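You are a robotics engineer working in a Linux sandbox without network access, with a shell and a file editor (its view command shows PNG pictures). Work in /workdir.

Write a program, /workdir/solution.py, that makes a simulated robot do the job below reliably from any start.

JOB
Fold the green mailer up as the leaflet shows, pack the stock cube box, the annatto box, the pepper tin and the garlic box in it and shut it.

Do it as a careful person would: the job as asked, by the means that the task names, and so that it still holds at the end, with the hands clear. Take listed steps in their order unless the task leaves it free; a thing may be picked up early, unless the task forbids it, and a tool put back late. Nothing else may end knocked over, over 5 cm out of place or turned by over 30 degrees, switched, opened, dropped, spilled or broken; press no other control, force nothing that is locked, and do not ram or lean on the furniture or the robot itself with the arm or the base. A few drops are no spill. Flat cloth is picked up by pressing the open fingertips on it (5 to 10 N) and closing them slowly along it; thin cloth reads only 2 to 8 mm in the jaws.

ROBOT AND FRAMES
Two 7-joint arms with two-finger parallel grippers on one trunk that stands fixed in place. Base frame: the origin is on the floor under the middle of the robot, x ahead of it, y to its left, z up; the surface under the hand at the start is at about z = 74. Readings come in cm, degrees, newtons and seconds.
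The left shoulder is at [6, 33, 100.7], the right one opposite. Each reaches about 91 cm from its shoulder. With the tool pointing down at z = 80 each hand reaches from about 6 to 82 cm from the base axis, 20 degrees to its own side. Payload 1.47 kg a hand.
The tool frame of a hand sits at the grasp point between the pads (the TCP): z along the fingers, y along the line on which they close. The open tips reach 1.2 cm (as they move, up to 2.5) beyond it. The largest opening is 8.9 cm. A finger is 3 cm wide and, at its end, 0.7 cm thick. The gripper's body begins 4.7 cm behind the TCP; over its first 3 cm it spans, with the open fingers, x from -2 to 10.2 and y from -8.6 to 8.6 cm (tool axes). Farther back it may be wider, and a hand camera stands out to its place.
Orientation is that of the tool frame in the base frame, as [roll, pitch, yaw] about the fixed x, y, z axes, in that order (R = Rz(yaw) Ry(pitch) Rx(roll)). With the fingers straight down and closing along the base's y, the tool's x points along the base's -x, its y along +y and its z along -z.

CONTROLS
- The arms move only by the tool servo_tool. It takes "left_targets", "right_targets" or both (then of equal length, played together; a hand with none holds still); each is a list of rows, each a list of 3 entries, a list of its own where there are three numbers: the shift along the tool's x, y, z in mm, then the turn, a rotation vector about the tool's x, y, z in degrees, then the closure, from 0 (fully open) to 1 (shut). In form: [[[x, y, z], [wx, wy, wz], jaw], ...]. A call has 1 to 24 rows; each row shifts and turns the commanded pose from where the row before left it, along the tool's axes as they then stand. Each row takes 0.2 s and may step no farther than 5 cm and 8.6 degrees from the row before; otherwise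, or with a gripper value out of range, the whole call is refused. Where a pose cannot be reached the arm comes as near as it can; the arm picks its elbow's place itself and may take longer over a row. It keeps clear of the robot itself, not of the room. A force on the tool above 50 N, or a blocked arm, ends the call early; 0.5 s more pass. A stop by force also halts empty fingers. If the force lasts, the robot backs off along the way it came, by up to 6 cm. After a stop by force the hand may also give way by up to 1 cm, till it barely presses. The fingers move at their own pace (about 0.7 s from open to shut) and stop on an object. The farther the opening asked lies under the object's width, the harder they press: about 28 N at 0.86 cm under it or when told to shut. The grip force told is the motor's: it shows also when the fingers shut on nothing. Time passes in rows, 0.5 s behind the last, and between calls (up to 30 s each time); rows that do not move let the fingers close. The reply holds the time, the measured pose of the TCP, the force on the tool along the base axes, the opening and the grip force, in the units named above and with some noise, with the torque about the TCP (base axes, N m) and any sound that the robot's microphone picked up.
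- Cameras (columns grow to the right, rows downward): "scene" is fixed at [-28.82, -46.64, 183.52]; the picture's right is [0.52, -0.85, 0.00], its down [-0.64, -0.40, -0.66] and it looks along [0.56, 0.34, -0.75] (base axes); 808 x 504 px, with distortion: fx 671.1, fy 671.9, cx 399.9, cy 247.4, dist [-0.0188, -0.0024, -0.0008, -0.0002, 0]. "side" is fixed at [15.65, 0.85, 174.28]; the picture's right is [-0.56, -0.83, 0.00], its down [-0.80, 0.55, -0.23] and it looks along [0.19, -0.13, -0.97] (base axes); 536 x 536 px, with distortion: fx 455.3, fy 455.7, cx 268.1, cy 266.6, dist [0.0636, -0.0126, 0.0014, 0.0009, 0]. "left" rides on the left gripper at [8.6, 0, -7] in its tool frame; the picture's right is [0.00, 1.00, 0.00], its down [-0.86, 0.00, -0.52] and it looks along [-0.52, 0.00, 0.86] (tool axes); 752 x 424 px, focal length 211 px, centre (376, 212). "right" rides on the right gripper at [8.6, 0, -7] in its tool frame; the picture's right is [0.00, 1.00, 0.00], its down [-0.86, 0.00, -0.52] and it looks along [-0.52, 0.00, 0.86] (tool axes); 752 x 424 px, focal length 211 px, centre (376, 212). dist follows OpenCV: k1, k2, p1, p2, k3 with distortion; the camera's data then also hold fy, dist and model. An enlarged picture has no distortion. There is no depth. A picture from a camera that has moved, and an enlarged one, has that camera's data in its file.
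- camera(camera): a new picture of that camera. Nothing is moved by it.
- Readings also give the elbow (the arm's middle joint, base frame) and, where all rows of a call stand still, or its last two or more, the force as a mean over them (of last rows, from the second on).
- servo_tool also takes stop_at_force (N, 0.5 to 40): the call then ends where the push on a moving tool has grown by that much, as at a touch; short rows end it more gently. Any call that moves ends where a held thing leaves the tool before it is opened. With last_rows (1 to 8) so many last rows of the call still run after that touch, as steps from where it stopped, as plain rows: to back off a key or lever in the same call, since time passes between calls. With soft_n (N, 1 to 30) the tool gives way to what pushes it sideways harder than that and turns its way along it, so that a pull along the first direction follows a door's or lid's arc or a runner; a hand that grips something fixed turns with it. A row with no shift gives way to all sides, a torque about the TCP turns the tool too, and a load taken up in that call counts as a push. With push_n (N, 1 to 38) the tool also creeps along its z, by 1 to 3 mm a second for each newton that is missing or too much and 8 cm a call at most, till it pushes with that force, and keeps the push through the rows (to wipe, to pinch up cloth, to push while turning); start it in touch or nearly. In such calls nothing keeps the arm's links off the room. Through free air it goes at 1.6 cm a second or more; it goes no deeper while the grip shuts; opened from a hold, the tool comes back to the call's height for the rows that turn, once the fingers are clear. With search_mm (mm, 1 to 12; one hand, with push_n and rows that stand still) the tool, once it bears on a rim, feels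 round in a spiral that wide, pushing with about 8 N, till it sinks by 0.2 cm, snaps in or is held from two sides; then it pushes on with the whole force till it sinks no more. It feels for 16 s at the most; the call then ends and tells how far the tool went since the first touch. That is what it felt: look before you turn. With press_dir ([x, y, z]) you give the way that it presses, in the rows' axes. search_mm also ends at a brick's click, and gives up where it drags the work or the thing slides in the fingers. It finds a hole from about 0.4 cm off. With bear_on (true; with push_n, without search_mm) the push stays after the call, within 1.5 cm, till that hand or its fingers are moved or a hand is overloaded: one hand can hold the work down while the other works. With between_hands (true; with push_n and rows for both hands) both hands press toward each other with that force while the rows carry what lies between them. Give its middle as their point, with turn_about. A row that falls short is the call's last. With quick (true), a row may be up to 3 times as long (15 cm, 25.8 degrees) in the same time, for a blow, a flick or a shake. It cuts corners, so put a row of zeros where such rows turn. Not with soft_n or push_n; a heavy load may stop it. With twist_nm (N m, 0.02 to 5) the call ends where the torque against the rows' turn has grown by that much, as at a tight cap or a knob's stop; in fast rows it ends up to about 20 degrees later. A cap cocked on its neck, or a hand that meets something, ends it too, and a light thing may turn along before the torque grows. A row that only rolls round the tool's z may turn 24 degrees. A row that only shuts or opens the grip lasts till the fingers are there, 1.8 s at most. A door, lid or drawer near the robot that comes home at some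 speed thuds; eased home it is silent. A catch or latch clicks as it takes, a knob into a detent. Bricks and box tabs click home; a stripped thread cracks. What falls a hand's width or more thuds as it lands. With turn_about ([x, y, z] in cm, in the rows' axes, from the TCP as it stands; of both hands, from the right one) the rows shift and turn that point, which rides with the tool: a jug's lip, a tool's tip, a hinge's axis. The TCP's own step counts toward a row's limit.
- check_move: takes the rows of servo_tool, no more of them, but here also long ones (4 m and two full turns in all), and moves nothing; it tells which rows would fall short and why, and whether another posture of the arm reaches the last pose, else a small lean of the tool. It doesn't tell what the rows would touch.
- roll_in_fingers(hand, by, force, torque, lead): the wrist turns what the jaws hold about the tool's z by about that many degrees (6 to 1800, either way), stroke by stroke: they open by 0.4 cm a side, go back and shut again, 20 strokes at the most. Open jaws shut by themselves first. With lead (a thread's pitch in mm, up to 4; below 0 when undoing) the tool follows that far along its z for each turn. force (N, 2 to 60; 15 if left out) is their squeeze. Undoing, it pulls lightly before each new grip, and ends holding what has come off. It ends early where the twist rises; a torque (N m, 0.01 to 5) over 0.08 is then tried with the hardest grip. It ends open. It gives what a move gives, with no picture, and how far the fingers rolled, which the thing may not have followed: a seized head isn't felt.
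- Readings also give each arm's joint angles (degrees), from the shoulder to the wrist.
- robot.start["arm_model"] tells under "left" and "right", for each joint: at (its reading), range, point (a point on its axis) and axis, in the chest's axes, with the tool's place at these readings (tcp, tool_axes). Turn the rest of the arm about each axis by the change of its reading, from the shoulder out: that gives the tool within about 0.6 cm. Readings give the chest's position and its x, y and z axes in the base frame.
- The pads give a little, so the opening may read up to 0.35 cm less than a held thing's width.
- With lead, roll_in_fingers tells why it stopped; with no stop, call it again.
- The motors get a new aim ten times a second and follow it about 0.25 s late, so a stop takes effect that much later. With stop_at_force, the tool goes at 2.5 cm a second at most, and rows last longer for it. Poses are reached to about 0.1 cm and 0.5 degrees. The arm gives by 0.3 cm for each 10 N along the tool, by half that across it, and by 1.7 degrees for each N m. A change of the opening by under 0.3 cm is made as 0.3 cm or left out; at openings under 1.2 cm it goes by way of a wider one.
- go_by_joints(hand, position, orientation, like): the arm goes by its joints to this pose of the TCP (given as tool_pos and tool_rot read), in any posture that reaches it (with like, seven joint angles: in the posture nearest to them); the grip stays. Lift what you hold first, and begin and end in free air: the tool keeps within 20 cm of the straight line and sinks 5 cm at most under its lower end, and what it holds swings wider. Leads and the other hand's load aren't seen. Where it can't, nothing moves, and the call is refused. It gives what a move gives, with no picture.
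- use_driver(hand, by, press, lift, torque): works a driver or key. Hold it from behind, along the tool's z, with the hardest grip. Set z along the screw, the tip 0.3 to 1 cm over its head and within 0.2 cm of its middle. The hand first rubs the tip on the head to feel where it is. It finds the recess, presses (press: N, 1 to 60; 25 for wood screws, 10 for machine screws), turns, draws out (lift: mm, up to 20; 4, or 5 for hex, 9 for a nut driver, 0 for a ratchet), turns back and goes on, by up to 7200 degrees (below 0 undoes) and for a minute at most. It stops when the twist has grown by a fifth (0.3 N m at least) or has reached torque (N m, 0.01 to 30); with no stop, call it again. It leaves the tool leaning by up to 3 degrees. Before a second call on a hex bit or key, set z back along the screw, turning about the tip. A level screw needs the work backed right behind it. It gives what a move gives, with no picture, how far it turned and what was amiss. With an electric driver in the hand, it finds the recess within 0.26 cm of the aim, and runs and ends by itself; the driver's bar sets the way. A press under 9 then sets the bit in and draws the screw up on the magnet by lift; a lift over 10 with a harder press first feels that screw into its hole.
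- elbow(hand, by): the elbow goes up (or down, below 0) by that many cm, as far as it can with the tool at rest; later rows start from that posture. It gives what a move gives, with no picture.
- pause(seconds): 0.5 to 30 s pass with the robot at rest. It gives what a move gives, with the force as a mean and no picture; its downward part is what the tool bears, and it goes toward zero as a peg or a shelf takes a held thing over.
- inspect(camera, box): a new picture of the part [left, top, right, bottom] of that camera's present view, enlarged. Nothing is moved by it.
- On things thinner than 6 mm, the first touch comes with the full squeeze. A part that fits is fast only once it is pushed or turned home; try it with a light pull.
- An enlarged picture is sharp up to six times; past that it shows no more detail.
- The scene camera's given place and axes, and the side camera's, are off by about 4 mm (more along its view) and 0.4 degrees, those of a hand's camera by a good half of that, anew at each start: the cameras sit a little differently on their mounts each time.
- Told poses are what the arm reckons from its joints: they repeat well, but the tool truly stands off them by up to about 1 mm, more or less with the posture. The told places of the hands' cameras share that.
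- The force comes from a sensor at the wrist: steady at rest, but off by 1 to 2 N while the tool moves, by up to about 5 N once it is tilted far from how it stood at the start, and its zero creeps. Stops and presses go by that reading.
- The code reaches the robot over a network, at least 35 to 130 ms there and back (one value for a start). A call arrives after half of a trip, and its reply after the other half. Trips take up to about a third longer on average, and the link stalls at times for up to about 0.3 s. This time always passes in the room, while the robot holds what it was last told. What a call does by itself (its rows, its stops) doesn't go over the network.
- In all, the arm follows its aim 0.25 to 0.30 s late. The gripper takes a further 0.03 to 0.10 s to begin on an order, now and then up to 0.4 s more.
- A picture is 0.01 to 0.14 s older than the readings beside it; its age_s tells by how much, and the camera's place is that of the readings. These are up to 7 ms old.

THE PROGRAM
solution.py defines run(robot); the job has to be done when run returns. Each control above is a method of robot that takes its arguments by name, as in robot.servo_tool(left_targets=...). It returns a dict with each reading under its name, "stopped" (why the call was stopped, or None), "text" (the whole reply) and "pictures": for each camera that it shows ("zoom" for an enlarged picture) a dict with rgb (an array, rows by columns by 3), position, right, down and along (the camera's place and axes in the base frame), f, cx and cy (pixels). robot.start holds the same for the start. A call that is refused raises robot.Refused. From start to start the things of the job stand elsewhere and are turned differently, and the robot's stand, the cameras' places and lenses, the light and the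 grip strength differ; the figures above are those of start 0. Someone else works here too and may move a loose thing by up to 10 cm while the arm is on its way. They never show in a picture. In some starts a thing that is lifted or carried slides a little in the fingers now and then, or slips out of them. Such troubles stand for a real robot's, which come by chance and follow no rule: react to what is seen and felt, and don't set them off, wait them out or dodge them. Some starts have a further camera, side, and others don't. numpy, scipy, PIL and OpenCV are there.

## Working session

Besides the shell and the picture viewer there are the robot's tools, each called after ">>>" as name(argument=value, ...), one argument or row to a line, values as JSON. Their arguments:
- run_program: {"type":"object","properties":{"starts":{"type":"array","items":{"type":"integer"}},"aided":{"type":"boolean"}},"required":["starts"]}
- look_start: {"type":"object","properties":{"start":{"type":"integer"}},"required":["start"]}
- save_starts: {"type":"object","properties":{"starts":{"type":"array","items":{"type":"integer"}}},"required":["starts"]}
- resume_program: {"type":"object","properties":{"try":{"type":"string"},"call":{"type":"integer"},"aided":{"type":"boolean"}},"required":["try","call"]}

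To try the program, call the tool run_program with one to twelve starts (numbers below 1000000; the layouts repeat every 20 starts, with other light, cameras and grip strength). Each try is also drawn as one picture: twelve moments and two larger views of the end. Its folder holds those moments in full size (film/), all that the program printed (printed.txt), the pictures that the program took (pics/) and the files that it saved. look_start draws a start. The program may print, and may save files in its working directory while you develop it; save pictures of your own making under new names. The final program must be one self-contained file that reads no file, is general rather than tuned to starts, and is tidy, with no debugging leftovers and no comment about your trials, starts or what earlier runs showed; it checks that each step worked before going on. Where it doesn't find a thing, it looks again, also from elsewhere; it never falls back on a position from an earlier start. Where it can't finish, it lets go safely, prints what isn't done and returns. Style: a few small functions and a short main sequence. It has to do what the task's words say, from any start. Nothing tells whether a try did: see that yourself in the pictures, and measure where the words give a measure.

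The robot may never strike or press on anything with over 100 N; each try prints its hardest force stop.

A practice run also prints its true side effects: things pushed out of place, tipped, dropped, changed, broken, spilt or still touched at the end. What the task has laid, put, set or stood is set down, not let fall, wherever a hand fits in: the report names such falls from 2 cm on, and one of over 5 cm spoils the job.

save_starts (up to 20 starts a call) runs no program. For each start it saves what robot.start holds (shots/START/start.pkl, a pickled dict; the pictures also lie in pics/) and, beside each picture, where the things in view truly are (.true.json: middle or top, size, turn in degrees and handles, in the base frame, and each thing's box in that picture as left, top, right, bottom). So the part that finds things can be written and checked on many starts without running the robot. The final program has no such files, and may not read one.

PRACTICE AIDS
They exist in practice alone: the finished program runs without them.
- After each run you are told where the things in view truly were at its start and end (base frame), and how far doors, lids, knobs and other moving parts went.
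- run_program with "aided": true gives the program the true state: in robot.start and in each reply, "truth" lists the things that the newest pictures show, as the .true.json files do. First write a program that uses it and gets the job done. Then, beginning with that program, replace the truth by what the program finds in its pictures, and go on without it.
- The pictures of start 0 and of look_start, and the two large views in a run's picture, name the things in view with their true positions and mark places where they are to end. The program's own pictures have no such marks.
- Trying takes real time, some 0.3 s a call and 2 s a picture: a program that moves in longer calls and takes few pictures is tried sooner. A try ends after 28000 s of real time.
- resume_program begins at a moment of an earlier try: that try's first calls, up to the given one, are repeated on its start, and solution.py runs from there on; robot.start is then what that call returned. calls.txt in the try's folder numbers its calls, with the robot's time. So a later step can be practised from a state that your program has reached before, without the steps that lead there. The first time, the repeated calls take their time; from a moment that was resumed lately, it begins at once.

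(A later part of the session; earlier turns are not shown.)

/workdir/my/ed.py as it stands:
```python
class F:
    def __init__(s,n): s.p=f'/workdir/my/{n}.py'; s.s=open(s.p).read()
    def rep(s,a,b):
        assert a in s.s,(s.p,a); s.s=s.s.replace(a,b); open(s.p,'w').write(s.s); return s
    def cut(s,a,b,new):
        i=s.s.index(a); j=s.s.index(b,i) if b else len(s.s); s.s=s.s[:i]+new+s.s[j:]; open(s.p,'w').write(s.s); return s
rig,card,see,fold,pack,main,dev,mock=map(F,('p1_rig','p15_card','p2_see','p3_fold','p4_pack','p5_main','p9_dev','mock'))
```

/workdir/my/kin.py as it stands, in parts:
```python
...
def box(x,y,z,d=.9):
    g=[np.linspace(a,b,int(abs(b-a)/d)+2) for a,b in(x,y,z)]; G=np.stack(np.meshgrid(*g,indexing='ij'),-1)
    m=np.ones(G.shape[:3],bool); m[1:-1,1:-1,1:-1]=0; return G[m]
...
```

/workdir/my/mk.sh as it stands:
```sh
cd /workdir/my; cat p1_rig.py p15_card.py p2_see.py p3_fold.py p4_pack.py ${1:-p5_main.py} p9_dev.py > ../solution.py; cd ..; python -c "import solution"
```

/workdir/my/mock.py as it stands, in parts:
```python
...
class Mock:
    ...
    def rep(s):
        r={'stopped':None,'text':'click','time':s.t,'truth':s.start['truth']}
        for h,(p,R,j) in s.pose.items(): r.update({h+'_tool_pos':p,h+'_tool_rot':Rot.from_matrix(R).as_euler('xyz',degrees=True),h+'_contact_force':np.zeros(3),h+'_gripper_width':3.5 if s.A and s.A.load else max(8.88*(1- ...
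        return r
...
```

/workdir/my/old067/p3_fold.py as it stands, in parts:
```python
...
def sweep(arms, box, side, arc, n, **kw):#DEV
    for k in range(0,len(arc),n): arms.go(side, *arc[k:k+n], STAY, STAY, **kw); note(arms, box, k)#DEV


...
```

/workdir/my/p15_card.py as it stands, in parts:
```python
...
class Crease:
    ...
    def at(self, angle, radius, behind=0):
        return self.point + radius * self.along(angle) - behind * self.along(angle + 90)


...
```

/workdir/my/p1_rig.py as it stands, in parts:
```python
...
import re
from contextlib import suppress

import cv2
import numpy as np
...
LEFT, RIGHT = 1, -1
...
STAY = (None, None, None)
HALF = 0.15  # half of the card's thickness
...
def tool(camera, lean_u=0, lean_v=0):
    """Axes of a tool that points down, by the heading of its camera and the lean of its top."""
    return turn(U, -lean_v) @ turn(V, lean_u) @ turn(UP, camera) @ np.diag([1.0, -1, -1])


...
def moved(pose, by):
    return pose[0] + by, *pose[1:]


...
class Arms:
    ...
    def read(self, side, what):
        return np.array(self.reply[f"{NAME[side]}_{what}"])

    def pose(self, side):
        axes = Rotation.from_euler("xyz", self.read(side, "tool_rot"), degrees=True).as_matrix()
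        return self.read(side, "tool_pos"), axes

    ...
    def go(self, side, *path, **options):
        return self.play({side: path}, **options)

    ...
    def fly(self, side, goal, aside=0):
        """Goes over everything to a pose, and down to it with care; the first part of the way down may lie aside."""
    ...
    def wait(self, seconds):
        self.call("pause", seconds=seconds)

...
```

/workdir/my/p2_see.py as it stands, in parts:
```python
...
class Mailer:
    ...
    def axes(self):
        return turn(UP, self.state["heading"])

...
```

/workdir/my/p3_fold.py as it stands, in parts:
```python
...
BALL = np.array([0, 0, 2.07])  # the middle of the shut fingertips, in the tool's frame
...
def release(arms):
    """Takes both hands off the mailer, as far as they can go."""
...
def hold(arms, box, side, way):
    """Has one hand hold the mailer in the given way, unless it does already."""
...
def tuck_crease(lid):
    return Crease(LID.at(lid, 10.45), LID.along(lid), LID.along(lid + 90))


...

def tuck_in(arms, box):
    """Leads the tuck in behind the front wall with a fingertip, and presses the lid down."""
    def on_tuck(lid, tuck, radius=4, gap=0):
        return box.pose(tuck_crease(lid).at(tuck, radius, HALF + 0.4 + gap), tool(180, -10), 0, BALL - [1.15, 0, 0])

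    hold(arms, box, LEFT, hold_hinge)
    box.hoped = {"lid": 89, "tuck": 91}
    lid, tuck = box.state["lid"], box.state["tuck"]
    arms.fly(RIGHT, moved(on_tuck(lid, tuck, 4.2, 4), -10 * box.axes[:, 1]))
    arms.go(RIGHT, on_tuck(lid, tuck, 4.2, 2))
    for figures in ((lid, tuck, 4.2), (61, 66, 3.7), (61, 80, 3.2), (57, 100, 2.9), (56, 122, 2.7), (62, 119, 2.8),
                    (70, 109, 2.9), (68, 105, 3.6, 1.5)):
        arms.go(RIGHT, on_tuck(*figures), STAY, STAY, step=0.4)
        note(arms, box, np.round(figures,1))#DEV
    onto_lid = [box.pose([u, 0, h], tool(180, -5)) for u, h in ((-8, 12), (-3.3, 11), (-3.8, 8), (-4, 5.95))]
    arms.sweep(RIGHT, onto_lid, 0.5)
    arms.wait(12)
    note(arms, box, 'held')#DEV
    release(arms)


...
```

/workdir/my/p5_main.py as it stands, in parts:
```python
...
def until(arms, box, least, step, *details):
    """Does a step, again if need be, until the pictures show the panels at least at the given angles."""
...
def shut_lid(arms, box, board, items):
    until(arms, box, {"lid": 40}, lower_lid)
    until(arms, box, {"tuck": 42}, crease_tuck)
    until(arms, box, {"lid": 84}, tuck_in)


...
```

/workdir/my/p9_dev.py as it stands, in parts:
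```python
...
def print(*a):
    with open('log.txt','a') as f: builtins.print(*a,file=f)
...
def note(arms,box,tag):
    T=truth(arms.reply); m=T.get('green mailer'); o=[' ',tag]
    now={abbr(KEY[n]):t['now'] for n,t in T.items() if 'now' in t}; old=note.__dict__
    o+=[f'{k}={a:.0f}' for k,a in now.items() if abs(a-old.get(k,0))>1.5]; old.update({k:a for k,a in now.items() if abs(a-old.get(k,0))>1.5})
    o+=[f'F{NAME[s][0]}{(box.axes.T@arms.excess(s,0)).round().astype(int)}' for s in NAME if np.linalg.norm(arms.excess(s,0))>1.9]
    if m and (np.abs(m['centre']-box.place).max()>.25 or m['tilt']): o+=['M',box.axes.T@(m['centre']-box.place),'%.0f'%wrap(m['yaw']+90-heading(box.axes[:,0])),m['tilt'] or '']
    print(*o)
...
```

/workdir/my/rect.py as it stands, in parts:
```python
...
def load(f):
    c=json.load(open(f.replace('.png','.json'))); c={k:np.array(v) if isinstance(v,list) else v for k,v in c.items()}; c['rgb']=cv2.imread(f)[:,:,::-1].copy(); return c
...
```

```bash
cd /workdir; d=$(ls -dtr runs/*|tail -1); echo $d; sed 's/ M \[.*//' $d/log.txt | cut -c1-110 | head -40
```

```text
runs/073_start107
STEP 673 crease_tuck
  sw back=91 lid=56 Lw=94 Lt=83 Li=96 Lo=90 Rw=93 Rt=86 front=90 Ri=94 Fl[ 2 -1 10]
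  backed Fl[ 4  0 14]
LOOK 684 [34.6  7.3] 6 lid=60 !x+0.4
  -8.55 tuck=55 front=92 lid=86 Fl[ 3  0 13] Fr[-6  1 12]
  -8.8 tuck=54 Fl[ 3  0 13] Fr[-4  0  2]
  sw tuck=99 lid=62 Fl[ 5  0 13] Fr[-7 -1  0]
  sw tuck=63 lid=52 Fl[ 5  0 14] Fr[-3 -1  0]
LOOK 703 [34.8  7.3] 6 lid=62 tuck=50 !x+0.7 !lid+3.9 !tuck-8.5
STEP 703 tuck_in
  [61.7 49.9  4.2] tuck=60 lid=59 Fl[ 4  0 13]
  [61.  66.   3.7] tuck=77 Fl[ 4  0 13] Fr[-3  0  1]
  [61.  80.   3.2] tuck=95 Fl[ 4  0 13] Fr[-4  0  1]
  [ 57.  100.    2.9] tuck=115 lid=56 Fl[ 5  0 13] Fr[-4  0  1]
  [ 56.  122.    2.7] tuck=133 Fl[ 6  0 12] Fr[-7 -1  2]
  [ 62.  119.    2.8] tuck=131 lid=59 Fl[ 5  0 12] Fr[-4  0  1]
  [ 70.  109.    2.9] tuck=123 lid=65 Fl[ 4  0 13] Fr[-2  1  1]
  [ 68.  105.    3.6   1.5] tuck=105 Fl[ 3  0 13]
  sw lid=90 tuck=90 front=89 Fl[ 3  0 13]
  held Fl[ 3  0 13]
  STOP 722 stopped in row 4 (left hand): the held thing left the tool; the commanded p
LOOK 736 [35.1  7.4] 6 lid=82 tuck=78 !x+1.1 !y+0.3 !lid-7.8 !tuck-11.1
STEP 736 tuck_in
  sw
  backed Fl[ 2  1 12]
LOOK 747 [34.5  7.3] 6 lid=94 !x+0.5 !lid+4.0
  [94.  78.5  4.2] Ro=90 Fl[ 3  1 11] Fr[-8 -1  2]
  STOP 754 stopped in row 10 (left hand): the held thing left the tool; the commanded 
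  MOVED 755 stock cube box [33.6, 9.9, 75.1] [32.8, 9.9, 75.1]
  [61.  66.   3.7]
  [61.  80.   3.2]
  [ 57.  100.    2.9]
  [ 56.  122.    2.7]
  [ 62.  119.    2.8]
  [ 70.  109.    2.9]
  [ 68.  105.    3.6   1.5]
  sw
  held
LOOK 780 [33.6  7.1] 6 lid=92 tuck=90 !x+0.5
DONE
```

```bash
cd /workdir; cat > /tmp/st.py <<'E'
import glob,pickle,re,numpy as np
for d in sorted(glob.glob('runs/06[78]_*')+glob.glob('runs/070_*')):
    t=open(d+'/log.txt').read(); o=[]
    ns=[int(m) for m in re.findall(r'LOOK (\d+)',t[t.find('lower_lid'):])] if 'lower_lid' in t else []
    for n in ns[:4]:
        b,_,_,T,_,_=pickle.load(open(f'{d}/box{n:04d}.pkl','rb')); s=b['state']; a=np.radians(s['heading'])
        o.append('u%+.2f L%3.0f/%3.0f T%3.0f/%3.0f'%((s['x']-T['x'])*np.cos(a)+(s['y']-T['y'])*np.sin(a),s['lid'],T.get('lid',0),s['tuck'],T.get('tuck',0)))
    if o: print(d[5:],'%.0f %.0f'%(s['x'],s['y']),' | '.join(o))
E
python /tmp/st.py
```

```text
067_start21 34 16 u-0.03 L 52/ 49 T  0/  2 | u-0.06 L 60/ 57 T  0/  2 | u+0.03 L 60/ 58 T 51/ 55 | u-0.13 L 91/ 89 T100/ 90
067_start22 37 17 u-0.02 L 52/ 50 T  0/  2 | u-0.04 L 61/ 58 T  0/  2 | u-0.08 L 60/ 57 T 56/ 56 | u-0.14 L 92/ 90 T100/ 90
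067_start27 35 7 u-0.11 L 52/ 50 T  0/  2 | u-0.17 L 60/ 57 T  0/  2 | u+0.01 L 61/ 58 T 48/ 54 | u-0.08 L 92/ 90 T100/ 90
067_start35 40 23 u-0.11 L 52/ 50 T  0/  2 | u-0.06 L 60/ 58 T  0/  2 | u-0.15 L 61/ 58 T 53/ 54 | u-0.06 L 92/ 90 T 91/ 90
067_start37 34 6 u-0.05 L 52/ 49 T  0/  1 | u-0.09 L 60/ 58 T  0/  1 | u+0.03 L 62/ 58 T 48/ 54 | u-0.14 L 92/ 90 T 91/ 89
067_start38 44 22 u+0.02 L 52/ 50 T  0/  1 | u-0.09 L 60/ 57 T  0/  1 | u-0.12 L 60/ 58 T 56/ 54 | u-0.04 L 93/ 90 T100/ 89
067_start39 48 18 u-0.08 L 51/ 49 T  0/  2 | u-0.15 L 60/ 57 T  0/  2 | u+0.05 L 62/ 58 T 45/ 54 | u-0.03 L 87/ 90 T 90/ 90
068_start24 36 10 u-0.08 L 52/ 50 T  0/  2 | u-0.07 L 60/ 57 T  0/  2 | u-0.05 L 55/ 53 T 54/ 55 | u-0.10 L 61/ 58 T 54/ 55
068_start29 40 25 u-0.10 L 52/ 49 T  0/  2 | u-0.06 L 60/ 58 T  0/  2 | u-0.09 L 60/ 58 T 54/ 55 | u-0.08 L 91/ 90 T 85/ 90
068_start30 44 24 u+0.08 L 52/ 49 T  0/  2 | u+0.04 L 61/ 57 T  0/  2 | u-0.08 L 61/ 58 T 56/ 55 | u-0.10 L 92/ 90 T100/ 90
068_start31 45 21 u+0.09 L 51/ 49 T  0/  2 | u+0.01 L 60/ 57 T  0/  2 | u+0.01 L 60/ 58 T 56/ 56 | u+0.04 L 90/ 89 T105/ 90
068_start32 36 14 u-0.08 L 52/ 50 T  0/  2 | u-0.08 L 60/ 57 T  0/  2 | u+0.00 L 61/ 58 T 50/ 53 | u-0.07 L 91/ 89 T 91/ 90
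068_start34 34 27 u+0.02 L 52/ 50 T  0/  1 | u-0.01 L 60/ 57 T  0/  1 | u-0.08 L 60/ 58 T 55/ 54 | u-0.03 L 92/ 90 T100/ 90
068_start35 40 23 u-0.12 L 53/ 50 T  0/  2 | u-0.04 L 60/ 58 T  0/  2 | u-0.11 L 60/ 58 T 55/ 55 | u-0.06 L 92/ 90 T100/ 90
068_start36 34 25 u+0.02 L 52/ 49 T  0/  2 | u-0.08 L 60/ 57 T  0/  2 | u-0.01 L 61/ 58 T 51/ 55 | u-0.11 L 90/ 90 T 90/ 90
070_start100 37 13 u+0.00 L 52/ 50 T  0/  2 | u-0.25 L 59/ 58 T  0/  2 | u-0.15 L 60/ 58 T 52/ 52 | u-0.13 L 55/ 53 T 43/ 43
070_start107 34 7 u-0.17 L 52/ 49 T  0/  1 | u-0.31 L 60/ 57 T  0/  1 | u-0.31 L 60/ 58 T 53/ 54 | u-0.26 L 55/ 53 T 48/ 44
070_start110 44 23 u+0.06 L 52/ 49 T  0/  2 | u-0.00 L 60/ 58 T  0/  2 | u+0.04 L 60/ 58 T 56/ 57 | u-0.07 L 91/ 90 T 91/ 90
070_start113 44 18 u-0.19 L 52/ 50 T  0/  2 | u-0.21 L 60/ 57 T  0/  2 | u-0.04 L 61/ 58 T 47/ 53 | u-0.12 L 91/ 90 T 91/ 90
```

```bash
cd /workdir/my && python - <<'E'
from ed import *
s=open('p3_fold.py').read()
a=s.index('def tuck_in('); b=s.index('GRIPS =')
s=s[:a]+'''def lead_tuck(arms, box, deeper):
    """Leads the tuck in behind the front wall with a fingertip, which stays high until the edge is over the wall."""
    def on_tuck(lid, tuck, radius, gap=0):
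        point = tuck_crease(lid).at(tuck, radius, HALF + 0.4 + gap) + deeper * U
        return box.pose(point, tool(180, -10), 0, BALL - [1.15, 0, 0])

    first = box.state["lid"], box.state["tuck"], 4.2
    arms.fly(RIGHT, moved(on_tuck(*first, 4), -10 * box.axes[:, 1]))
    arms.go(RIGHT, on_tuck(*first, 2))
    for figures in (first, (61, 66, 3.7), (61, 80, 3.2), (57, 100, 2.9), (56, 122, 2.7), (62, 119, 2.8),
                    (71, 108, 2.9), (68, 105, 3.6, 1.5)):
        arms.go(RIGHT, on_tuck(*figures), STAY, STAY, step=0.4)
        note(arms, box, np.round(figures,1))#DEV


def tuck_in(arms, box, depths):
    """Leads the tuck in, unless it is in already, and presses the lid down. Each new try reaches in deeper."""
    hold(arms, box, LEFT, hold_hinge)
    box.hoped = {"lid": 89, "tuck": 91}
    onto_lid = [box.pose([u, 0, h], tool(180, -5)) for u, h in ((-8, 12), (-3.3, 11), (-3.8, 8), (-4, 5.95))]
    if box.state["lid"] + box.state["tuck"] < 150:
        lead_tuck(arms, box, next(depths))
    else:
        arms.fly(RIGHT, moved(onto_lid[0], -10 * box.axes[:, 1]))
    arms.sweep(RIGHT, onto_lid, 0.5)
    arms.wait(12)
    note(arms, box, 'held')#DEV
    release(arms)


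'''+s[b:]
open('p3_fold.py','w').write(s)
main.rep('until(arms, box, {"lid": 84}, tuck_in)','until(arms, box, {"lid": 84}, tuck_in, cycle((0.2, 0.45, 0.7)))')
rig.rep("from contextlib import suppress\n","from contextlib import suppress\nfrom itertools import cycle\n")
E
grep -n "tuck_in" mock.py; cd ..; sh my/mk.sh
```

```text
(no output)
```

>>> run_program(
  starts=[100,107,111,112,114,115,116,118],
  aided=true,
)

```text
start 100: the program ran to its end; ended at 1363 s after 677 calls; force stops 0; side effects: none; picture: runs/074_start100/film.png
truly, at the start (base frame, cm): green mailer middle [34.1, 6.5, 74.1], turned -96.0 degrees; stock cube box middle [48.9, -22.3, 75.8], turned 162.0 degrees; green mailer inside top [34.5, 6.5, 74.3], turned -96.0 degrees; annatto box middle [47.1, -29.1, 75.8], turned 155.0 degrees; pepper tin middle [43.8, -35.3, 75.8], turned 161.0 degrees; garlic box middle [42.0, -42.1, 75.8], turned 157.0 degrees; green mailer right lid wing middle [49.4, -5.4, 74.1], turned to 0.0 degrees (shut 90.0, open 0.0); green mailer lid middle [50.4, 4.8, 74.1], turned to -0.0 degrees (shut 90.0, open 0.0); green mailer right back ear middle [41.0, -5.6, 74.1], turned to 0.0 degrees (shut 90.0, open 0.0); green mailer back wall middle [42.4, 5.7, 74.1], turned to -0.0 degrees (shut 90.0, open 0.0); seasoning board middle [45.2, -32.9, 75.6], turned 159.0 degrees; green mailer tuck flap middle [58.2, 4.0, 74.1], turned to -0.0 degrees (shut 90.0, open 0.0); green mailer right outer wall middle [32.8, -5.6, 74.1], turned to -0.0 degrees (shut 90.0, open 0.0); green mailer right wall top middle [32.5, -8.9, 74.1], turned to 0.0 degrees (shut 90.0, open 0.0); green mailer left lid wing middle [51.6, 15.1, 74.1], turned to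 0.0 degrees (shut 90.0, open 0.0); green mailer left back ear middle [43.4, 17.0, 74.1], turned to 0.0 degrees (shut 90.0, open 0.0)
truly, at the end (base frame, cm): green mailer middle [36.1, 12.8, 74.1], turned -78.0 degrees; stock cube box middle [35.4, 15.5, 75.1], turned -168.0 degrees; green mailer inside top [36.5, 12.9, 74.3], turned -78.0 degrees; annatto box middle [36.4, 9.5, 75.1], turned -167.0 degrees; pepper tin middle [36.8, 9.8, 76.8], turned -167.0 degrees; garlic box middle [35.4, 15.7, 76.8], turned 12.0 degrees; green mailer left wall top middle [34.3, 21.6, 80.0], turned to 82.3 degrees (shut 90.0, open 0.0); green mailer left lid wing middle [34.5, 20.7, 77.7], turned to 94.1 degrees (shut 90.0, open 0.0); green mailer left outer wall middle [34.2, 22.0, 77.1], turned to 89.6 degrees (shut 90.0, open 0.0); green mailer right wall top middle [38.0, 4.0, 80.0], turned to 84.5 degrees (shut 90.0, open 0.0); green mailer left inner wall middle [34.3, 21.3, 77.2], turned to 97.0 degrees (shut 90.0, open 0.0); green mailer left front ear middle [31.2, 21.0, 77.0], turned to 89.5 degrees (shut 90.0, open 0.0); green mailer left back ear middle [37.2, 22.2, 76.9], turned to 89.5 degrees (shut 90.0, open 0.0); green mailer right front ear middle [35.0, 3.4, 77.0], turned to 89.5 degrees (shut 90.0, open 0.0); green mailer right lid wing middle [37.8, 4.9, 77.7], turned to 92.9 degrees (shut 90.0, open 0.0); green mailer right outer wall middle [38.1, 3.7, 77.1], turned to 89.5 degrees (shut 90.0, open 0.0)
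truly, parts that move: green mailer right lid wing turns from 90 (shut) to 0 (open) degrees: 0 at the start, 0 to 156.7 on the way, 92.9 at the end; green mailer lid turns from 90 (shut) to 0 (open) degrees: -0 at the start, -6.6 to 89.7 on the way, 89.7 at the end; green mailer right back ear turns from 90 (shut) to 0 (open) degrees: 0 at the start, -21.4 to 151.7 on the way, 89.5 at the end; green mailer back wall turns from 90 (shut) to 0 (open) degrees: -0 at the start, -0.1 to 145.5 on the way, 91.3 at the end; green mailer tuck flap turns from 90 (shut) to 0 (open) degrees: -0 at the start, -0 to 123.2 on the way, 89.9 at the end; green mailer right outer wall turns from 90 (shut) to 0 (open) degrees: -0 at the start, -0 to 90.4 on the way, 89.5 at the end; green mailer right wall top turns from 90 (shut) to 0 (open) degrees: 0 at the start, -0.5 to 99.2 on the way, 84.5 at the end; green mailer left lid wing turns from 90 (shut) to 0 (open) degrees: 0 at the start, 0 to 158.8 on the way, 94.1 at the end

start 107: the program ran to its end; ended at 1387 s after 666 calls; force stops 0; side effects: none; picture: runs/074_start107/film.png
truly, at the start (base frame, cm): green mailer middle [35.0, 20.9, 74.1], turned -98.0 degrees; stock cube box middle [60.5, -0.9, 75.8], turned 166.0 degrees; green mailer inside top [35.4, 20.9, 74.3], turned -98.0 degrees; annatto box middle [59.2, -7.8, 75.8], turned 159.0 degrees; pepper tin middle [56.4, -14.3, 75.8], turned 165.0 degrees; garlic box middle [55.2, -21.2, 75.8], turned 161.0 degrees; seasoning board middle [57.6, -11.7, 75.6], turned 163.0 degrees; green mailer back wall middle [43.3, 19.7, 74.1], turned to -0.0 degrees (shut 90.0, open 0.0); green mailer lid middle [51.3, 18.6, 74.1], turned to -0.0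 degrees (shut 90.0, open 0.0); green mailer right inner wall middle [32.4, 2.4, 74.1], turned to 0.0 degrees (shut 90.0, open 0.0); green mailer left back ear middle [44.7, 31.0, 74.1], turned to 0.0 degrees (shut 90.0, open 0.0); green mailer right back ear middle [41.5, 8.5, 74.1], turned to 0.0 degrees (shut 90.0, open 0.0); green mailer left outer wall middle [36.8, 33.0, 74.1], turned to -0.0 degrees (shut 90.0, open 0.0); green mailer right lid wing middle [49.9, 8.4, 74.1], turned to 0.0 degrees (shut 90.0, open 0.0); green mailer left lid wing middle [52.8, 28.8, 74.1], turned to 0.0 degrees (shut 90.0, open 0.0); green mailer right outer wall middle [33.3, 8.8, 74.1], turned to -0.0 degrees (shut 90.0, open 0.0)
truly, at the end (base frame, cm): green mailer middle [34.6, 7.0, 74.1], turned -85.0 degrees; stock cube box middle [34.3, 10.0, 75.1], turned -174.0 degrees; green mailer inside top [35.0, 7.0, 74.3], turned -85.0 degrees; annatto box middle [34.7, 3.9, 75.1], turned -174.0 degrees; pepper tin middle [34.8, 3.9, 76.8], turned -174.0 degrees; garlic box middle [34.3, 10.0, 76.8], turned -175.0 degrees; green mailer left wall top middle [33.8, 16.0, 80.0], turned to 80.3 degrees (shut 90.0, open 0.0); green mailer left lid wing middle [33.9, 15.0, 77.7], turned to 94.3 degrees (shut 90.0, open 0.0); green mailer left outer wall middle [33.8, 16.3, 77.1], turned to 89.6 degrees (shut 90.0, open 0.0); green mailer left inner wall middle [33.8, 15.6, 77.2], turned to 98.9 degrees (shut 90.0, open 0.0); green mailer right wall top middle [35.4, -2.0, 80.0], turned to 85.3 degrees (shut 90.0, open 0.0); green mailer left back ear middle [36.8, 16.3, 76.9], turned to 89.5 degrees (shut 90.0, open 0.0); green mailer right front ear middle [32.4, -2.2, 77.0],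 turned to 89.5 degrees (shut 90.0, open 0.0); green mailer right lid wing middle [35.3, -1.1, 77.7], turned to 91.7 degrees (shut 90.0, open 0.0); green mailer right outer wall middle [35.5, -2.3, 77.1], turned to 89.5 degrees (shut 90.0, open 0.0); green mailer lid middle [34.6, 7.0, 79.9], turned to 89.7 degrees (shut 90.0, open 0.0)
truly, parts that move: green mailer back wall turns from 90 (shut) to 0 (open) degrees: -0 at the start, -0.1 to 146.2 on the way, 91.3 at the end; green mailer lid turns from 90 (shut) to 0 (open) degrees: -0 at the start, -6 to 89.7 on the way, 89.7 at the end; green mailer right inner wall turns from 90 (shut) to 0 (open) degrees: 0 at the start, 0 to 108.8 on the way, 94 at the end; green mailer left back ear turns from 90 (shut) to 0 (open) degrees: 0 at the start, -10.4 to 151.7 on the way, 89.5 at the end; green mailer right back ear turns from 90 (shut) to 0 (open) degrees: 0 at the start, -23.4 to 152.5 on the way, 89.5 at the end; green mailer left outer wall turns from 90 (shut) to 0 (open) degrees: -0 at the start, -0.1 to 90.4 on the way, 89.6 at the end; green mailer right lid wing turns from 90 (shut) to 0 (open) degrees: 0 at the start, 0 to 154.8 on the way, 91.7 at the end; green mailer left lid wing turns from 90 (shut) to 0 (open) degrees: 0 at the start, 0 to 159.2 on the way, 94.3 at the end

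start 111: the program ran to its end; ended at 1310 s after 642 calls; force stops 0; side effects: none; picture: runs/074_start111/film.png
truly, at the start (base frame, cm): green mailer middle [44.8, 21.9, 74.1], turned -111.0 degrees; stock cube box middle [55.4, -18.9, 75.8], turned 102.0 degrees; green mailer inside top [45.2, 21.8, 74.3], turned -111.0 degrees; annatto box middle [48.7, -20.8, 75.8], turned 95.0 degrees; pepper tin middle [41.6, -21.2, 75.8], turned 101.0 degrees; garlic box middle [34.9, -23.1, 75.8], turned 97.0 degrees; green mailer right outer wall middle [40.4, 10.5, 74.1], turned to -0.0 degrees (shut 90.0, open 0.0); green mailer right back ear middle [48.4, 8.4, 74.1], turned to 0.0 degrees (shut 90.0, open 0.0); green mailer right wall top middle [39.3, 7.4, 74.1], turned to 0.0 degrees (shut 90.0, open 0.0); green mailer back wall middle [52.6, 19.0, 74.1], turned to -0.0 degrees (shut 90.0, open 0.0); green mailer right inner wall middle [38.2, 4.5, 74.1], turned to 0.0 degrees (shut 90.0, open 0.0); green mailer right front ear middle [33.1, 14.2, 74.1], turned to -0.0 degrees (shut 90.0, open 0.0); green mailer right lid wing middle [56.5, 6.4, 74.1], turned to 0.0 degrees (shut 90.0, open 0.0); green mailer front wall middle [37.1, 24.9, 74.1], turned to 0.0 degrees (shut 90.0, open 0.0); green mailer lid middle [60.2, 16.1, 74.1], turned to -0.0 degrees (shut 90.0, open 0.0); seasoning board middle [44.5, -21.1, 75.6], turned 99.0 degrees
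truly, at the end (base frame, cm): green mailer middle [44.5, 20.9, 74.1], turned -73.0 degrees; stock cube box middle [44.0, 23.6, 75.1], turned -162.0 degrees; annatto box middle [46.2, 18.0, 75.1], turned -162.0 degrees; pepper tin middle [46.0, 18.1, 76.8], turned -162.0 degrees; garlic box middle [44.3, 23.7, 76.8], turned -163.0 degrees; green mailer left wall top middle [41.8, 29.5, 80.0], turned to 82.2 degrees (shut 90.0, open 0.0); green mailer right wall top middle [47.1, 12.3, 80.0], turned to 83.3 degrees (shut 90.0, open 0.0); green mailer left front ear middle [38.8, 28.6, 77.0], turned to 89.5 degrees (shut 90.0, open 0.0); green mailer left lid wing middle [42.0, 28.6, 77.8], turned to 93.9 degrees (shut 90.0, open 0.0); green mailer left outer wall middle [41.7, 29.8, 77.1], turned to 89.6 degrees (shut 90.0, open 0.0); green mailer left inner wall middle [41.9, 29.1, 77.2], turned to 97.0 degrees (shut 90.0, open 0.0); green mailer right front ear middle [44.2, 11.4, 77.0], turned to 89.5 degrees (shut 90.0, open 0.0); green mailer left back ear middle [44.6, 30.4, 76.9], turned to 89.5 degrees (shut 90.0, open 0.0); green mailer right lid wing middle [46.8, 13.2, 77.8], turned to 94.8 degrees (shut 90.0, open 0.0); green mailer right outer wall middle [47.2, 12.0, 77.1], turned to 89.6 degrees (shut 90.0, open 0.0); green mailer right inner wall middle [47.0, 12.6, 77.2], turned to 96.0 degrees (shut 90.0, open 0.0)
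truly, parts that move: green mailer right outer wall turns from 90 (shut) to 0 (open) degrees: -0 at the start, -0 to 90.4 on the way, 89.6 at the end; green mailer right back ear turns from 90 (shut) to 0 (open) degrees: 0 at the start, -22.4 to 152.1 on the way, 89.5 at the end; green mailer right wall top turns from 90 (shut) to 0 (open) degrees: 0 at the start, -0.4 to 99.2 on the way, 83.3 at the end; green mailer back wall turns from 90 (shut) to 0 (open) degrees: -0 at the start, -0 to 145.8 on the way, 91.3 at the end; green mailer right inner wall turns from 90 (shut) to 0 (open) degrees: 0 at the start, 0 to 108.4 on the way, 96 at the end; green mailer right front ear turns from 90 (shut) to 0 (open) degrees: -0 at the start, -8.2 to 153.5 on the way, 89.5 at the end; green mailer right lid wing turns from 90 (shut) to 0 (open) degrees: 0 at the start, 0 to 159.7 on the way, 94.8 at the end; green mailer front wall turns from 90 (shut) to 0 (open) degrees: 0 at the start, 0 to 140.4 on the way, 89.1 at the end

start 112: the program ran to its end; ended at 1385 s after 679 calls; force stops 0; side effects: none; picture: runs/074_start112/film.png
truly, at the start (base frame, cm): green mailer middle [33.1, 4.7, 74.1], turned -98.0 degrees; stock cube box middle [42.6, -21.6, 75.8], turned -90.0 degrees; green mailer inside top [33.5, 4.7, 74.3], turned -98.0 degrees; annatto box middle [49.7, -21.1, 75.8], turned -97.0 degrees; pepper tin middle [56.6, -22.3, 75.8], turned -91.0 degrees; garlic box middle [63.6, -21.8, 75.8], turned -95.0 degrees; green mailer back wall middle [41.3, 3.5, 74.1], turned to -0.0 degrees (shut 90.0, open 0.0); green mailer left back ear middle [42.9, 14.8, 74.1], turned to 0.0 degrees (shut 90.0, open 0.0); green mailer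 lid middle [49.4, 2.3, 74.1], turned to -0.0 degrees (shut 90.0, open 0.0); green mailer left outer wall middle [34.9, 16.9, 74.1], turned to -0.0 degrees (shut 90.0, open 0.0); green mailer right back ear middle [39.5, -7.7, 74.1], turned to 0.0 degrees (shut 90.0, open 0.0); green mailer front wall middle [24.9, 6.0, 74.1], turned to 0.0 degrees (shut 90.0, open 0.0); green mailer left lid wing middle [51.0, 12.5, 74.1], turned to 0.0 degrees (shut 90.0, open 0.0); green mailer left wall top middle [35.4, 20.1, 74.1], turned to 0.0 degrees (shut 90.0, open 0.0); green mailer right outer wall middle [31.3, -7.4, 74.1], turned to -0.0 degrees (shut 90.0, open 0.0); green mailer right lid wing middle [47.9, -7.9, 74.1], turned to 0.0 degrees (shut 90.0, open 0.0)
truly, at the end (base frame, cm): green mailer middle [35.3, 13.7, 74.1], turned -79.0 degrees; stock cube box middle [35.0, 16.8, 75.1], turned 11.0 degrees; green mailer inside top [35.7, 13.8, 74.3], turned -79.0 degrees; annatto box middle [36.3, 10.8, 75.1], turned 11.0 degrees; pepper tin middle [36.2, 10.8, 76.8], turned -169.0 degrees; garlic box middle [34.7, 16.7, 76.8], turned -169.0 degrees; green mailer left wall top middle [33.5, 22.5, 80.0], turned to 78.8 degrees (shut 90.0, open 0.0); green mailer left lid wing middle [33.7, 21.6, 77.8], turned to 94.4 degrees (shut 90.0, open 0.0); green mailer left outer wall middle [33.5, 22.9, 77.1], turned to 89.6 degrees (shut 90.0, open 0.0); green mailer right wall top middle [37.1, 4.9, 80.0], turned to 85.8 degrees (shut 90.0, open 0.0); green mailer left inner wall middle [33.6, 22.2, 77.2], turned to 100.4 degrees (shut 90.0, open 0.0); green mailer left back ear middle [36.4, 23.1, 76.9], turned to 89.5 degrees (shut 90.0, open 0.0); green mailer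 left front ear middle [30.5, 21.9, 77.0], turned to 89.5 degrees (shut 90.0, open 0.0); green mailer right front ear middle [34.1, 4.3, 77.0], turned to 89.5 degrees (shut 90.0, open 0.0); green mailer right lid wing middle [36.9, 5.7, 77.8], turned to 91.7 degrees (shut 90.0, open 0.0); green mailer right outer wall middle [37.1, 4.5, 77.1], turned to 89.5 degrees (shut 90.0, open 0.0)
truly, parts that move: green mailer back wall turns from 90 (shut) to 0 (open) degrees: -0 at the start, -0.1 to 145.1 on the way, 91.3 at the end; green mailer left back ear turns from 90 (shut) to 0 (open) degrees: 0 at the start, -8.6 to 155.4 on the way, 89.5 at the end; green mailer lid turns from 90 (shut) to 0 (open) degrees: -0 at the start, -7 to 89.5 on the way, 89.5 at the end; green mailer left outer wall turns from 90 (shut) to 0 (open) degrees: -0 at the start, -0.1 to 90.5 on the way, 89.6 at the end; green mailer right back ear turns from 90 (shut) to 0 (open) degrees: 0 at the start, -20.5 to 151.5 on the way, 89.5 at the end; green mailer front wall turns from 90 (shut) to 0 (open) degrees: 0 at the start, 0 to 139.4 on the way, 89.1 at the end; green mailer left lid wing turns from 90 (shut) to 0 (open) degrees: 0 at the start, 0 to 159.2 on the way, 94.4 at the end; green mailer left wall top turns from 90 (shut) to 0 (open) degrees: 0 at the start, 0 to 87.6 on the way, 78.8 at the end

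start 114: the program ran to its end; ended at 1352 s after 665 calls; force stops 0; side effects: none; picture: runs/074_start114/film.png
truly, at the start (base frame, cm): green mailer middle [31.1, 28.2, 74.1], turned -87.0 degrees; stock cube box middle [60.0, -3.4, 75.8], turned 100.0 degrees; green mailer inside top [31.5, 28.2, 74.3], turned -87.0 degrees; annatto box middle [53.1, -5.0, 75.8], turned 93.0 degrees; pepper tin middle [46.1, -5.1, 75.8], turned 99.0 degrees; garlic box middle [39.2, -6.8, 75.8], turned 95.0 degrees; seasoning board middle [48.9, -5.2, 75.6], turned 97.0 degrees; green mailer right inner wall middle [32.1, 9.5, 74.1], turned to 0.0 degrees (shut 90.0, open 0.0); green mailer back wall middle [39.4, 28.6, 74.1], turned to -0.0 degrees (shut 90.0, open 0.0); green mailer right wall top middle [31.9, 12.7, 74.1], turned to 0.0 degrees (shut 90.0, open 0.0); green mailer lid middle [47.6, 29.1, 74.1], turned to -0.0 degrees (shut 90.0, open 0.0); green mailer right back ear middle [39.9, 17.3, 74.1], turned to 0.0 degrees (shut 90.0, open 0.0); green mailer right lid wing middle [48.2, 18.7, 74.1], turned to 0.0 degrees (shut 90.0, open 0.0); green mailer right outer wall middle [31.8, 15.9, 74.1], turned to -0.0 degrees (shut 90.0, open 0.0); green mailer left back ear middle [38.7, 40.0, 74.1], turned to 0.0 degrees (shut 90.0, open 0.0); green mailer tuck flap middle [55.3, 29.5, 74.1], turned to -0.0 degrees (shut 90.0, open 0.0)
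truly, at the end (base frame, cm): green mailer middle [33.6, 28.1, 74.1], turned -64.0 degrees; stock cube box middle [33.1, 31.0, 75.1], turned 26.0 degrees; green mailer inside top [33.9, 28.3, 74.3], turned -64.0 degrees; annatto box middle [35.5, 25.6, 75.1], turned -154.0 degrees; pepper tin middle [35.2, 25.5, 76.8], turned -154.0 degrees; garlic box middle [32.2, 30.8, 76.8], turned -154.0 degrees; green mailer left wall top middle [29.6, 36.2, 80.0], turned to 81.2 degrees (shut 90.0, open 0.0); green mailer right wall top middle [37.6, 20.0, 80.0], turned to 83.2 degrees (shut 90.0, open 0.0); green mailer left outer wall middle [29.5, 36.5, 77.1], turned to 89.6 degrees (shut 90.0, open 0.0); green mailer left lid wing middle [30.0, 35.3, 77.8], turned to 94.3 degrees (shut 90.0, open 0.0); green mailer right front ear middle [34.8, 18.7, 77.0], turned to 89.5 degrees (shut 90.0, open 0.0); green mailer left inner wall middle [29.8, 35.9, 77.2], turned to 98.0 degrees (shut 90.0, open 0.0); green mailer left back ear middle [32.3, 37.5, 76.9], turned to 89.5 degrees (shut 90.0, open 0.0); green mailer left front ear middle [26.9, 34.9, 77.0], turned to 89.5 degrees (shut 90.0, open 0.0); green mailer right lid wing middle [37.1, 20.9, 77.8], turned to 93.2 degrees (shut 90.0, open 0.0); green mailer right outer wall middle [37.7, 19.7, 77.1], turned to 89.6 degrees (shut 90.0, open 0.0)
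truly, parts that move: green mailer right inner wall turns from 90 (shut) to 0 (open) degrees: 0 at the start, 0 to 109.5 on the way, 96 at the end; green mailer back wall turns from 90 (shut) to 0 (open) degrees: -0 at the start, -0.1 to 145.2 on the way, 91.3 at the end; green mailer right wall top turns from 90 (shut) to 0 (open) degrees: 0 at the start, -0.4 to 99.2 on the way, 83.2 at the end; green mailer lid turns from 90 (shut) to 0 (open) degrees: -0 at the start, -6.9 to 89.5 on the way, 89.5 at the end; green mailer right back ear turns from 90 (shut) to 0 (open) degrees: 0 at the start, -20.6 to 150.9 on the way, 89.5 at the end; green mailer right lid wing turns from 90 (shut) to 0 (open) degrees: 0 at the start, 0 to 157.2 on the way, 93.2 at the end; green mailer right outer wall turns from 90 (shut) to 0 (open) degrees: -0 at the start, -0 to 90.4 on the way, 89.6 at the end; green mailer left back ear turns from 90 (shut) to 0 (open) degrees: 0 at the start, -8.7 to 154.2 on the way, 89.5 at the end

start 115: the program ran to its end; ended at 1401 s after 684 calls; force stops 0; side effects: none; picture: runs/074_start115/film.png
truly, at the start (base frame, cm): green mailer middle [37.4, 13.9, 74.1], turned -102.0 degrees; stock cube box middle [43.6, -12.7, 75.8], turned -90.0 degrees; green mailer inside top [37.8, 13.8, 74.3], turned -102.0 degrees; annatto box middle [50.6, -12.3, 75.8], turned -97.0 degrees; pepper tin middle [57.5, -13.5, 75.8], turned -91.0 degrees; garlic box middle [64.6, -13.0, 75.8], turned -95.0 degrees; green mailer back wall middle [45.6, 12.2, 74.1], turned to -0.0 degrees (shut 90.0, open 0.0); green mailer left back ear middle [47.8, 23.3, 74.1], turned to 0.0 degrees (shut 90.0, open 0.0); green mailer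 left outer wall middle [40.0, 25.9, 74.1], turned to -0.0 degrees (shut 90.0, open 0.0); green mailer lid middle [53.5, 10.5, 74.1], turned to -0.0 degrees (shut 90.0, open 0.0); green mailer left lid wing middle [55.7, 20.6, 74.1], turned to 0.0 degrees (shut 90.0, open 0.0); green mailer left wall top middle [40.6, 29.1, 74.1], turned to 0.0 degrees (shut 90.0, open 0.0); green mailer front wall middle [29.3, 15.6, 74.1], turned to 0.0 degrees (shut 90.0, open 0.0); green mailer right back ear middle [43.1, 1.1, 74.1], turned to 0.0 degrees (shut 90.0, open 0.0); green mailer left front ear middle [31.8, 26.7, 74.1], turned to -0.0 degrees (shut 90.0, open 0.0); green mailer left inner wall middle [41.3, 32.2, 74.1], turned to 0.0 degrees (shut 90.0, open 0.0)
truly, at the end (base frame, cm): green mailer middle [39.1, 22.7, 74.1], turned -70.0 degrees; stock cube box middle [38.2, 25.4, 75.1], turned 20.0 degrees; green mailer inside top [39.5, 22.8, 74.3], turned -70.0 degrees; annatto box middle [40.2, 19.8, 75.1], turned 20.0 degrees; pepper tin middle [40.7, 19.9, 76.8], turned -159.0 degrees; garlic box middle [38.2, 25.4, 76.8], turned -160.0 degrees; green mailer left wall top middle [36.0, 31.1, 80.0], turned to 81.9 degrees (shut 90.0, open 0.0); green mailer right wall top middle [42.2, 14.2, 80.0], turned to 85.3 degrees (shut 90.0, open 0.0); green mailer left lid wing middle [36.4, 30.2, 77.8], turned to 94.8 degrees (shut 90.0, open 0.0); green mailer left outer wall middle [35.9, 31.4, 77.1], turned to 89.6 degrees (shut 90.0, open 0.0); green mailer left inner wall middle [36.2, 30.8, 77.2], turned to 97.3 degrees (shut 90.0, open 0.0); green mailer left front ear middle [33.2, 30.1, 77.0], turned to 89.5 degrees (shut 90.0, open 0.0); green mailer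 left back ear middle [38.8, 32.1, 76.9], turned to 89.5 degrees (shut 90.0, open 0.0); green mailer right front ear middle [39.3, 13.1, 77.0], turned to 89.5 degrees (shut 90.0, open 0.0); green mailer right lid wing middle [41.9, 15.1, 77.8], turned to 92.7 degrees (shut 90.0, open 0.0); green mailer right outer wall middle [42.4, 13.9, 77.1], turned to 89.5 degrees (shut 90.0, open 0.0)
truly, parts that move: green mailer back wall turns from 90 (shut) to 0 (open) degrees: -0 at the start, -0.1 to 145.1 on the way, 91.3 at the end; green mailer left back ear turns from 90 (shut) to 0 (open) degrees: 0 at the start, -8.4 to 154.2 on the way, 89.5 at the end; green mailer left outer wall turns from 90 (shut) to 0 (open) degrees: -0 at the start, -0.1 to 90.5 on the way, 89.6 at the end; green mailer lid turns from 90 (shut) to 0 (open) degrees: -0 at the start, -6.6 to 89.5 on the way, 89.5 at the end; green mailer left lid wing turns from 90 (shut) to 0 (open) degrees: 0 at the start, 0 to 159.9 on the way, 94.8 at the end; green mailer left wall top turns from 90 (shut) to 0 (open) degrees: 0 at the start, 0 to 88.3 on the way, 81.9 at the end; green mailer front wall turns from 90 (shut) to 0 (open) degrees: 0 at the start, 0 to 140.1 on the way, 89.1 at the end; green mailer right back ear turns from 90 (shut) to 0 (open) degrees: 0 at the start, -20.4 to 151.4 on the way, 89.5 at the end

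start 116: the program ran to its end; ended at 1384 s after 661 calls; force stops 0; side effects: none; picture: runs/074_start116/film.png
truly, at the start (base frame, cm): green mailer middle [31.8, 21.8, 74.1], turned -91.0 degrees; stock cube box middle [33.7, -28.4, 75.8], turned -4.0 degrees; green mailer inside top [32.2, 21.8, 74.3], turned -91.0 degrees; annatto box middle [33.8, -21.4, 75.8], turned -11.0 degrees; pepper tin middle [35.5, -14.5, 75.8], turned -5.0 degrees; garlic box middle [35.6, -7.5, 75.8], turned -9.0 degrees; green mailer right lid wing middle [48.0, 11.1, 74.1], turned to 0.0 degrees (shut 90.0, open 0.0); green mailer right back ear middle [39.7, 10.3, 74.1], turned to 0.0 degrees (shut 90.0, open 0.0); green mailer back wall middle [40.1, 21.6, 74.1], turned to -0.0 degrees (shut 90.0, open 0.0); green mailer lid middle [48.2, 21.4, 74.1], turned to -0.0 degrees (shut 90.0, open 0.0); green mailer right outer wall middle [31.5, 9.6, 74.1], turned to -0.0 degrees (shut 90.0, open 0.0); green mailer tuck flap middle [56.0, 21.3, 74.1], turned to -0.0 degrees (shut 90.0, open 0.0); green mailer right wall top middle [31.4, 6.3, 74.1], turned to 0.0 degrees (shut 90.0, open 0.0); green mailer right inner wall middle [31.4, 3.1, 74.1], turned to 0.0 degrees (shut 90.0, open 0.0); green mailer left lid wing middle [48.5, 31.8, 74.1], turned to 0.0 degrees (shut 90.0, open 0.0); green mailer left back ear middle [40.2, 33.0, 74.1], turned to 0.0 degrees (shut 90.0, open 0.0)
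truly, at the end (base frame, cm): green mailer middle [34.2, 24.9, 74.1], turned -68.0 degrees; stock cube box middle [33.2, 27.7, 75.1], turned -157.0 degrees; green mailer inside top [34.6, 25.1, 74.3], turned -68.0 degrees; annatto box middle [35.7, 21.9, 75.1], turned 22.0 degrees; pepper tin middle [35.8, 22.0, 76.8], turned 22.0 degrees; garlic box middle [33.4, 27.6, 76.8], turned 22.0 degrees; green mailer left wall top middle [30.8, 33.2, 80.0], turned to 80.1 degrees (shut 90.0, open 0.0); green mailer right wall top middle [37.7, 16.6, 80.0], turned to 80.9 degrees (shut 90.0, open 0.0); green mailer left lid wing middle [31.2, 32.4, 77.8], turned to 93.5 degrees (shut 90.0, open 0.0); green mailer left outer wall middle [30.7, 33.6, 77.1], turned to 89.6 degrees (shut 90.0, open 0.0); green mailer left inner wall middle [30.9, 32.9, 77.2], turned to 99.1 degrees (shut 90.0, open 0.0); green mailer left back ear middle [33.5, 34.4, 76.9], turned to 89.5 degrees (shut 90.0, open 0.0); green mailer right front ear middle [34.8, 15.4, 77.0], turned to 89.5 degrees (shut 90.0, open 0.0); green mailer left front ear middle [28.0, 32.1, 77.0], turned to 89.5 degrees (shut 90.0, open 0.0); green mailer right lid wing middle [37.3, 17.4, 77.8], turned to 92.4 degrees (shut 90.0, open 0.0); green mailer right outer wall middle [37.8, 16.3, 77.1], turned to 89.6 degrees (shut 90.0, open 0.0)
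truly, parts that move: green mailer right lid wing turns from 90 (shut) to 0 (open) degrees: 0 at the start, 0 to 155.8 on the way, 92.4 at the end; green mailer right back ear turns from 90 (shut) to 0 (open) degrees: 0 at the start, -21.8 to 151.9 on the way, 89.5 at the end; green mailer back wall turns from 90 (shut) to 0 (open) degrees: -0 at the start, -0.1 to 145.6 on the way, 91.3 at the end; green mailer lid turns from 90 (shut) to 0 (open) degrees: -0 at the start, -6.9 to 89.6 on the way, 89.6 at the end; green mailer right outer wall turns from 90 (shut) to 0 (open) degrees: -0 at the start, -0 to 90.4 on the way, 89.6 at the end; green mailer tuck flap turns from 90 (shut) to 0 (open) degrees: -0 at the start, -0 to 123.1 on the way, 90 at the end; green mailer right wall top turns from 90 (shut) to 0 (open) degrees: 0 at the start, -0.4 to 99.1 on the way, 80.9 at the end; green mailer right inner wall turns from 90 (shut) to 0 (open) degrees: 0 at the start, 0 to 110.2 on the way, 98.3 at the end

start 118: the program ran to its end; ended at 1336 s after 643 calls; force stops 0; side effects: none; picture: runs/074_start118/film.png
truly, at the start (base frame, cm): green mailer middle [43.1, 26.3, 74.1], turned -78.0 degrees; stock cube box middle [72.2, -16.3, 75.8], turned 96.0 degrees; green mailer inside top [43.5, 26.4, 74.3], turned -78.0 degrees; annatto box middle [65.2, -17.4, 75.8], turned 89.0 degrees; pepper tin middle [58.2, -16.9, 75.8], turned 95.0 degrees; garlic box middle [51.2, -18.0, 75.8], turned 91.0 degrees; green mailer right outer wall middle [45.6, 14.3, 74.1], turned to -0.0 degrees (shut 90.0, open 0.0); green mailer right back ear middle [53.4, 16.9, 74.1], turned to 0.0 degrees (shut 90.0, open 0.0); green mailer right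 wall top middle [46.2, 11.1, 74.1], turned to 0.0 degrees (shut 90.0, open 0.0); green mailer back wall middle [51.2, 28.0, 74.1], turned to -0.0 degrees (shut 90.0, open 0.0); green mailer right front ear middle [37.4, 13.5, 74.1], turned to -0.0 degrees (shut 90.0, open 0.0); green mailer right inner wall middle [46.9, 8.0, 74.1], turned to 0.0 degrees (shut 90.0, open 0.0); green mailer front wall middle [35.0, 24.6, 74.1], turned to 0.0 degrees (shut 90.0, open 0.0); green mailer right lid wing middle [61.3, 19.6, 74.1], turned to 0.0 degrees (shut 90.0, open 0.0); green mailer lid middle [59.2, 29.7, 74.1], turned to -0.0 degrees (shut 90.0, open 0.0); seasoning board middle [61.0, -17.2, 75.6], turned 93.0 degrees
truly, at the end (base frame, cm): green mailer middle [43.9, 22.2, 74.1], turned -72.0 degrees; stock cube box middle [43.1, 24.9, 75.1], turned 19.0 degrees; green mailer inside top [44.3, 22.3, 74.3], turned -72.0 degrees; annatto box middle [44.4, 18.9, 75.1], turned -161.0 degrees; pepper tin middle [44.8, 19.2, 76.8], turned -162.0 degrees; garlic box middle [43.2, 25.0, 76.8], turned -162.0 degrees; green mailer left wall top middle [41.1, 30.8, 80.0], turned to 86.3 degrees (shut 90.0, open 0.0); green mailer right wall top middle [46.6, 13.6, 80.0], turned to 83.3 degrees (shut 90.0, open 0.0); green mailer left front ear middle [38.2, 29.9, 77.0], turned to 89.5 degrees (shut 90.0, open 0.0); green mailer left lid wing middle [41.4, 29.9, 77.7], turned to 94.1 degrees (shut 90.0, open 0.0); green mailer left outer wall middle [41.0, 31.1, 77.1], turned to 89.5 degrees (shut 90.0, open 0.0); green mailer left inner wall middle [41.2, 30.5, 77.1], turned to 92.9 degrees (shut 90.0, open 0.0); green mailer left back ear middle [43.9, 31.7, 76.9],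 turned to 89.5 degrees (shut 90.0, open 0.0); green mailer right lid wing middle [46.4, 14.5, 77.7], turned to 91.2 degrees (shut 90.0, open 0.0); green mailer right outer wall middle [46.7, 13.3, 77.1], turned to 89.6 degrees (shut 90.0, open 0.0); green mailer right inner wall middle [46.5, 14.0, 77.2], turned to 95.9 degrees (shut 90.0, open 0.0)
truly, parts that move: green mailer right outer wall turns from 90 (shut) to 0 (open) degrees: -0 at the start, -0 to 90.4 on the way, 89.6 at the end; green mailer right back ear turns from 90 (shut) to 0 (open) degrees: 0 at the start, -20.8 to 151.4 on the way, 89.5 at the end; green mailer right wall top turns from 90 (shut) to 0 (open) degrees: 0 at the start, -0.4 to 99.2 on the way, 83.3 at the end; green mailer back wall turns from 90 (shut) to 0 (open) degrees: -0 at the start, -0.1 to 145.2 on the way, 91.3 at the end; green mailer right front ear turns from 90 (shut) to 0 (open) degrees: -0 at the start, -7.9 to 153.6 on the way, 89.5 at the end; green mailer right inner wall turns from 90 (shut) to 0 (open) degrees: 0 at the start, 0 to 109.1 on the way, 95.9 at the end; green mailer front wall turns from 90 (shut) to 0 (open) degrees: 0 at the start, 0 to 140.2 on the way, 89.1 at the end; green mailer right lid wing turns from 90 (shut) to 0 (open) degrees: 0 at the start, 0 to 153.8 on the way, 91.2 at the end
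```

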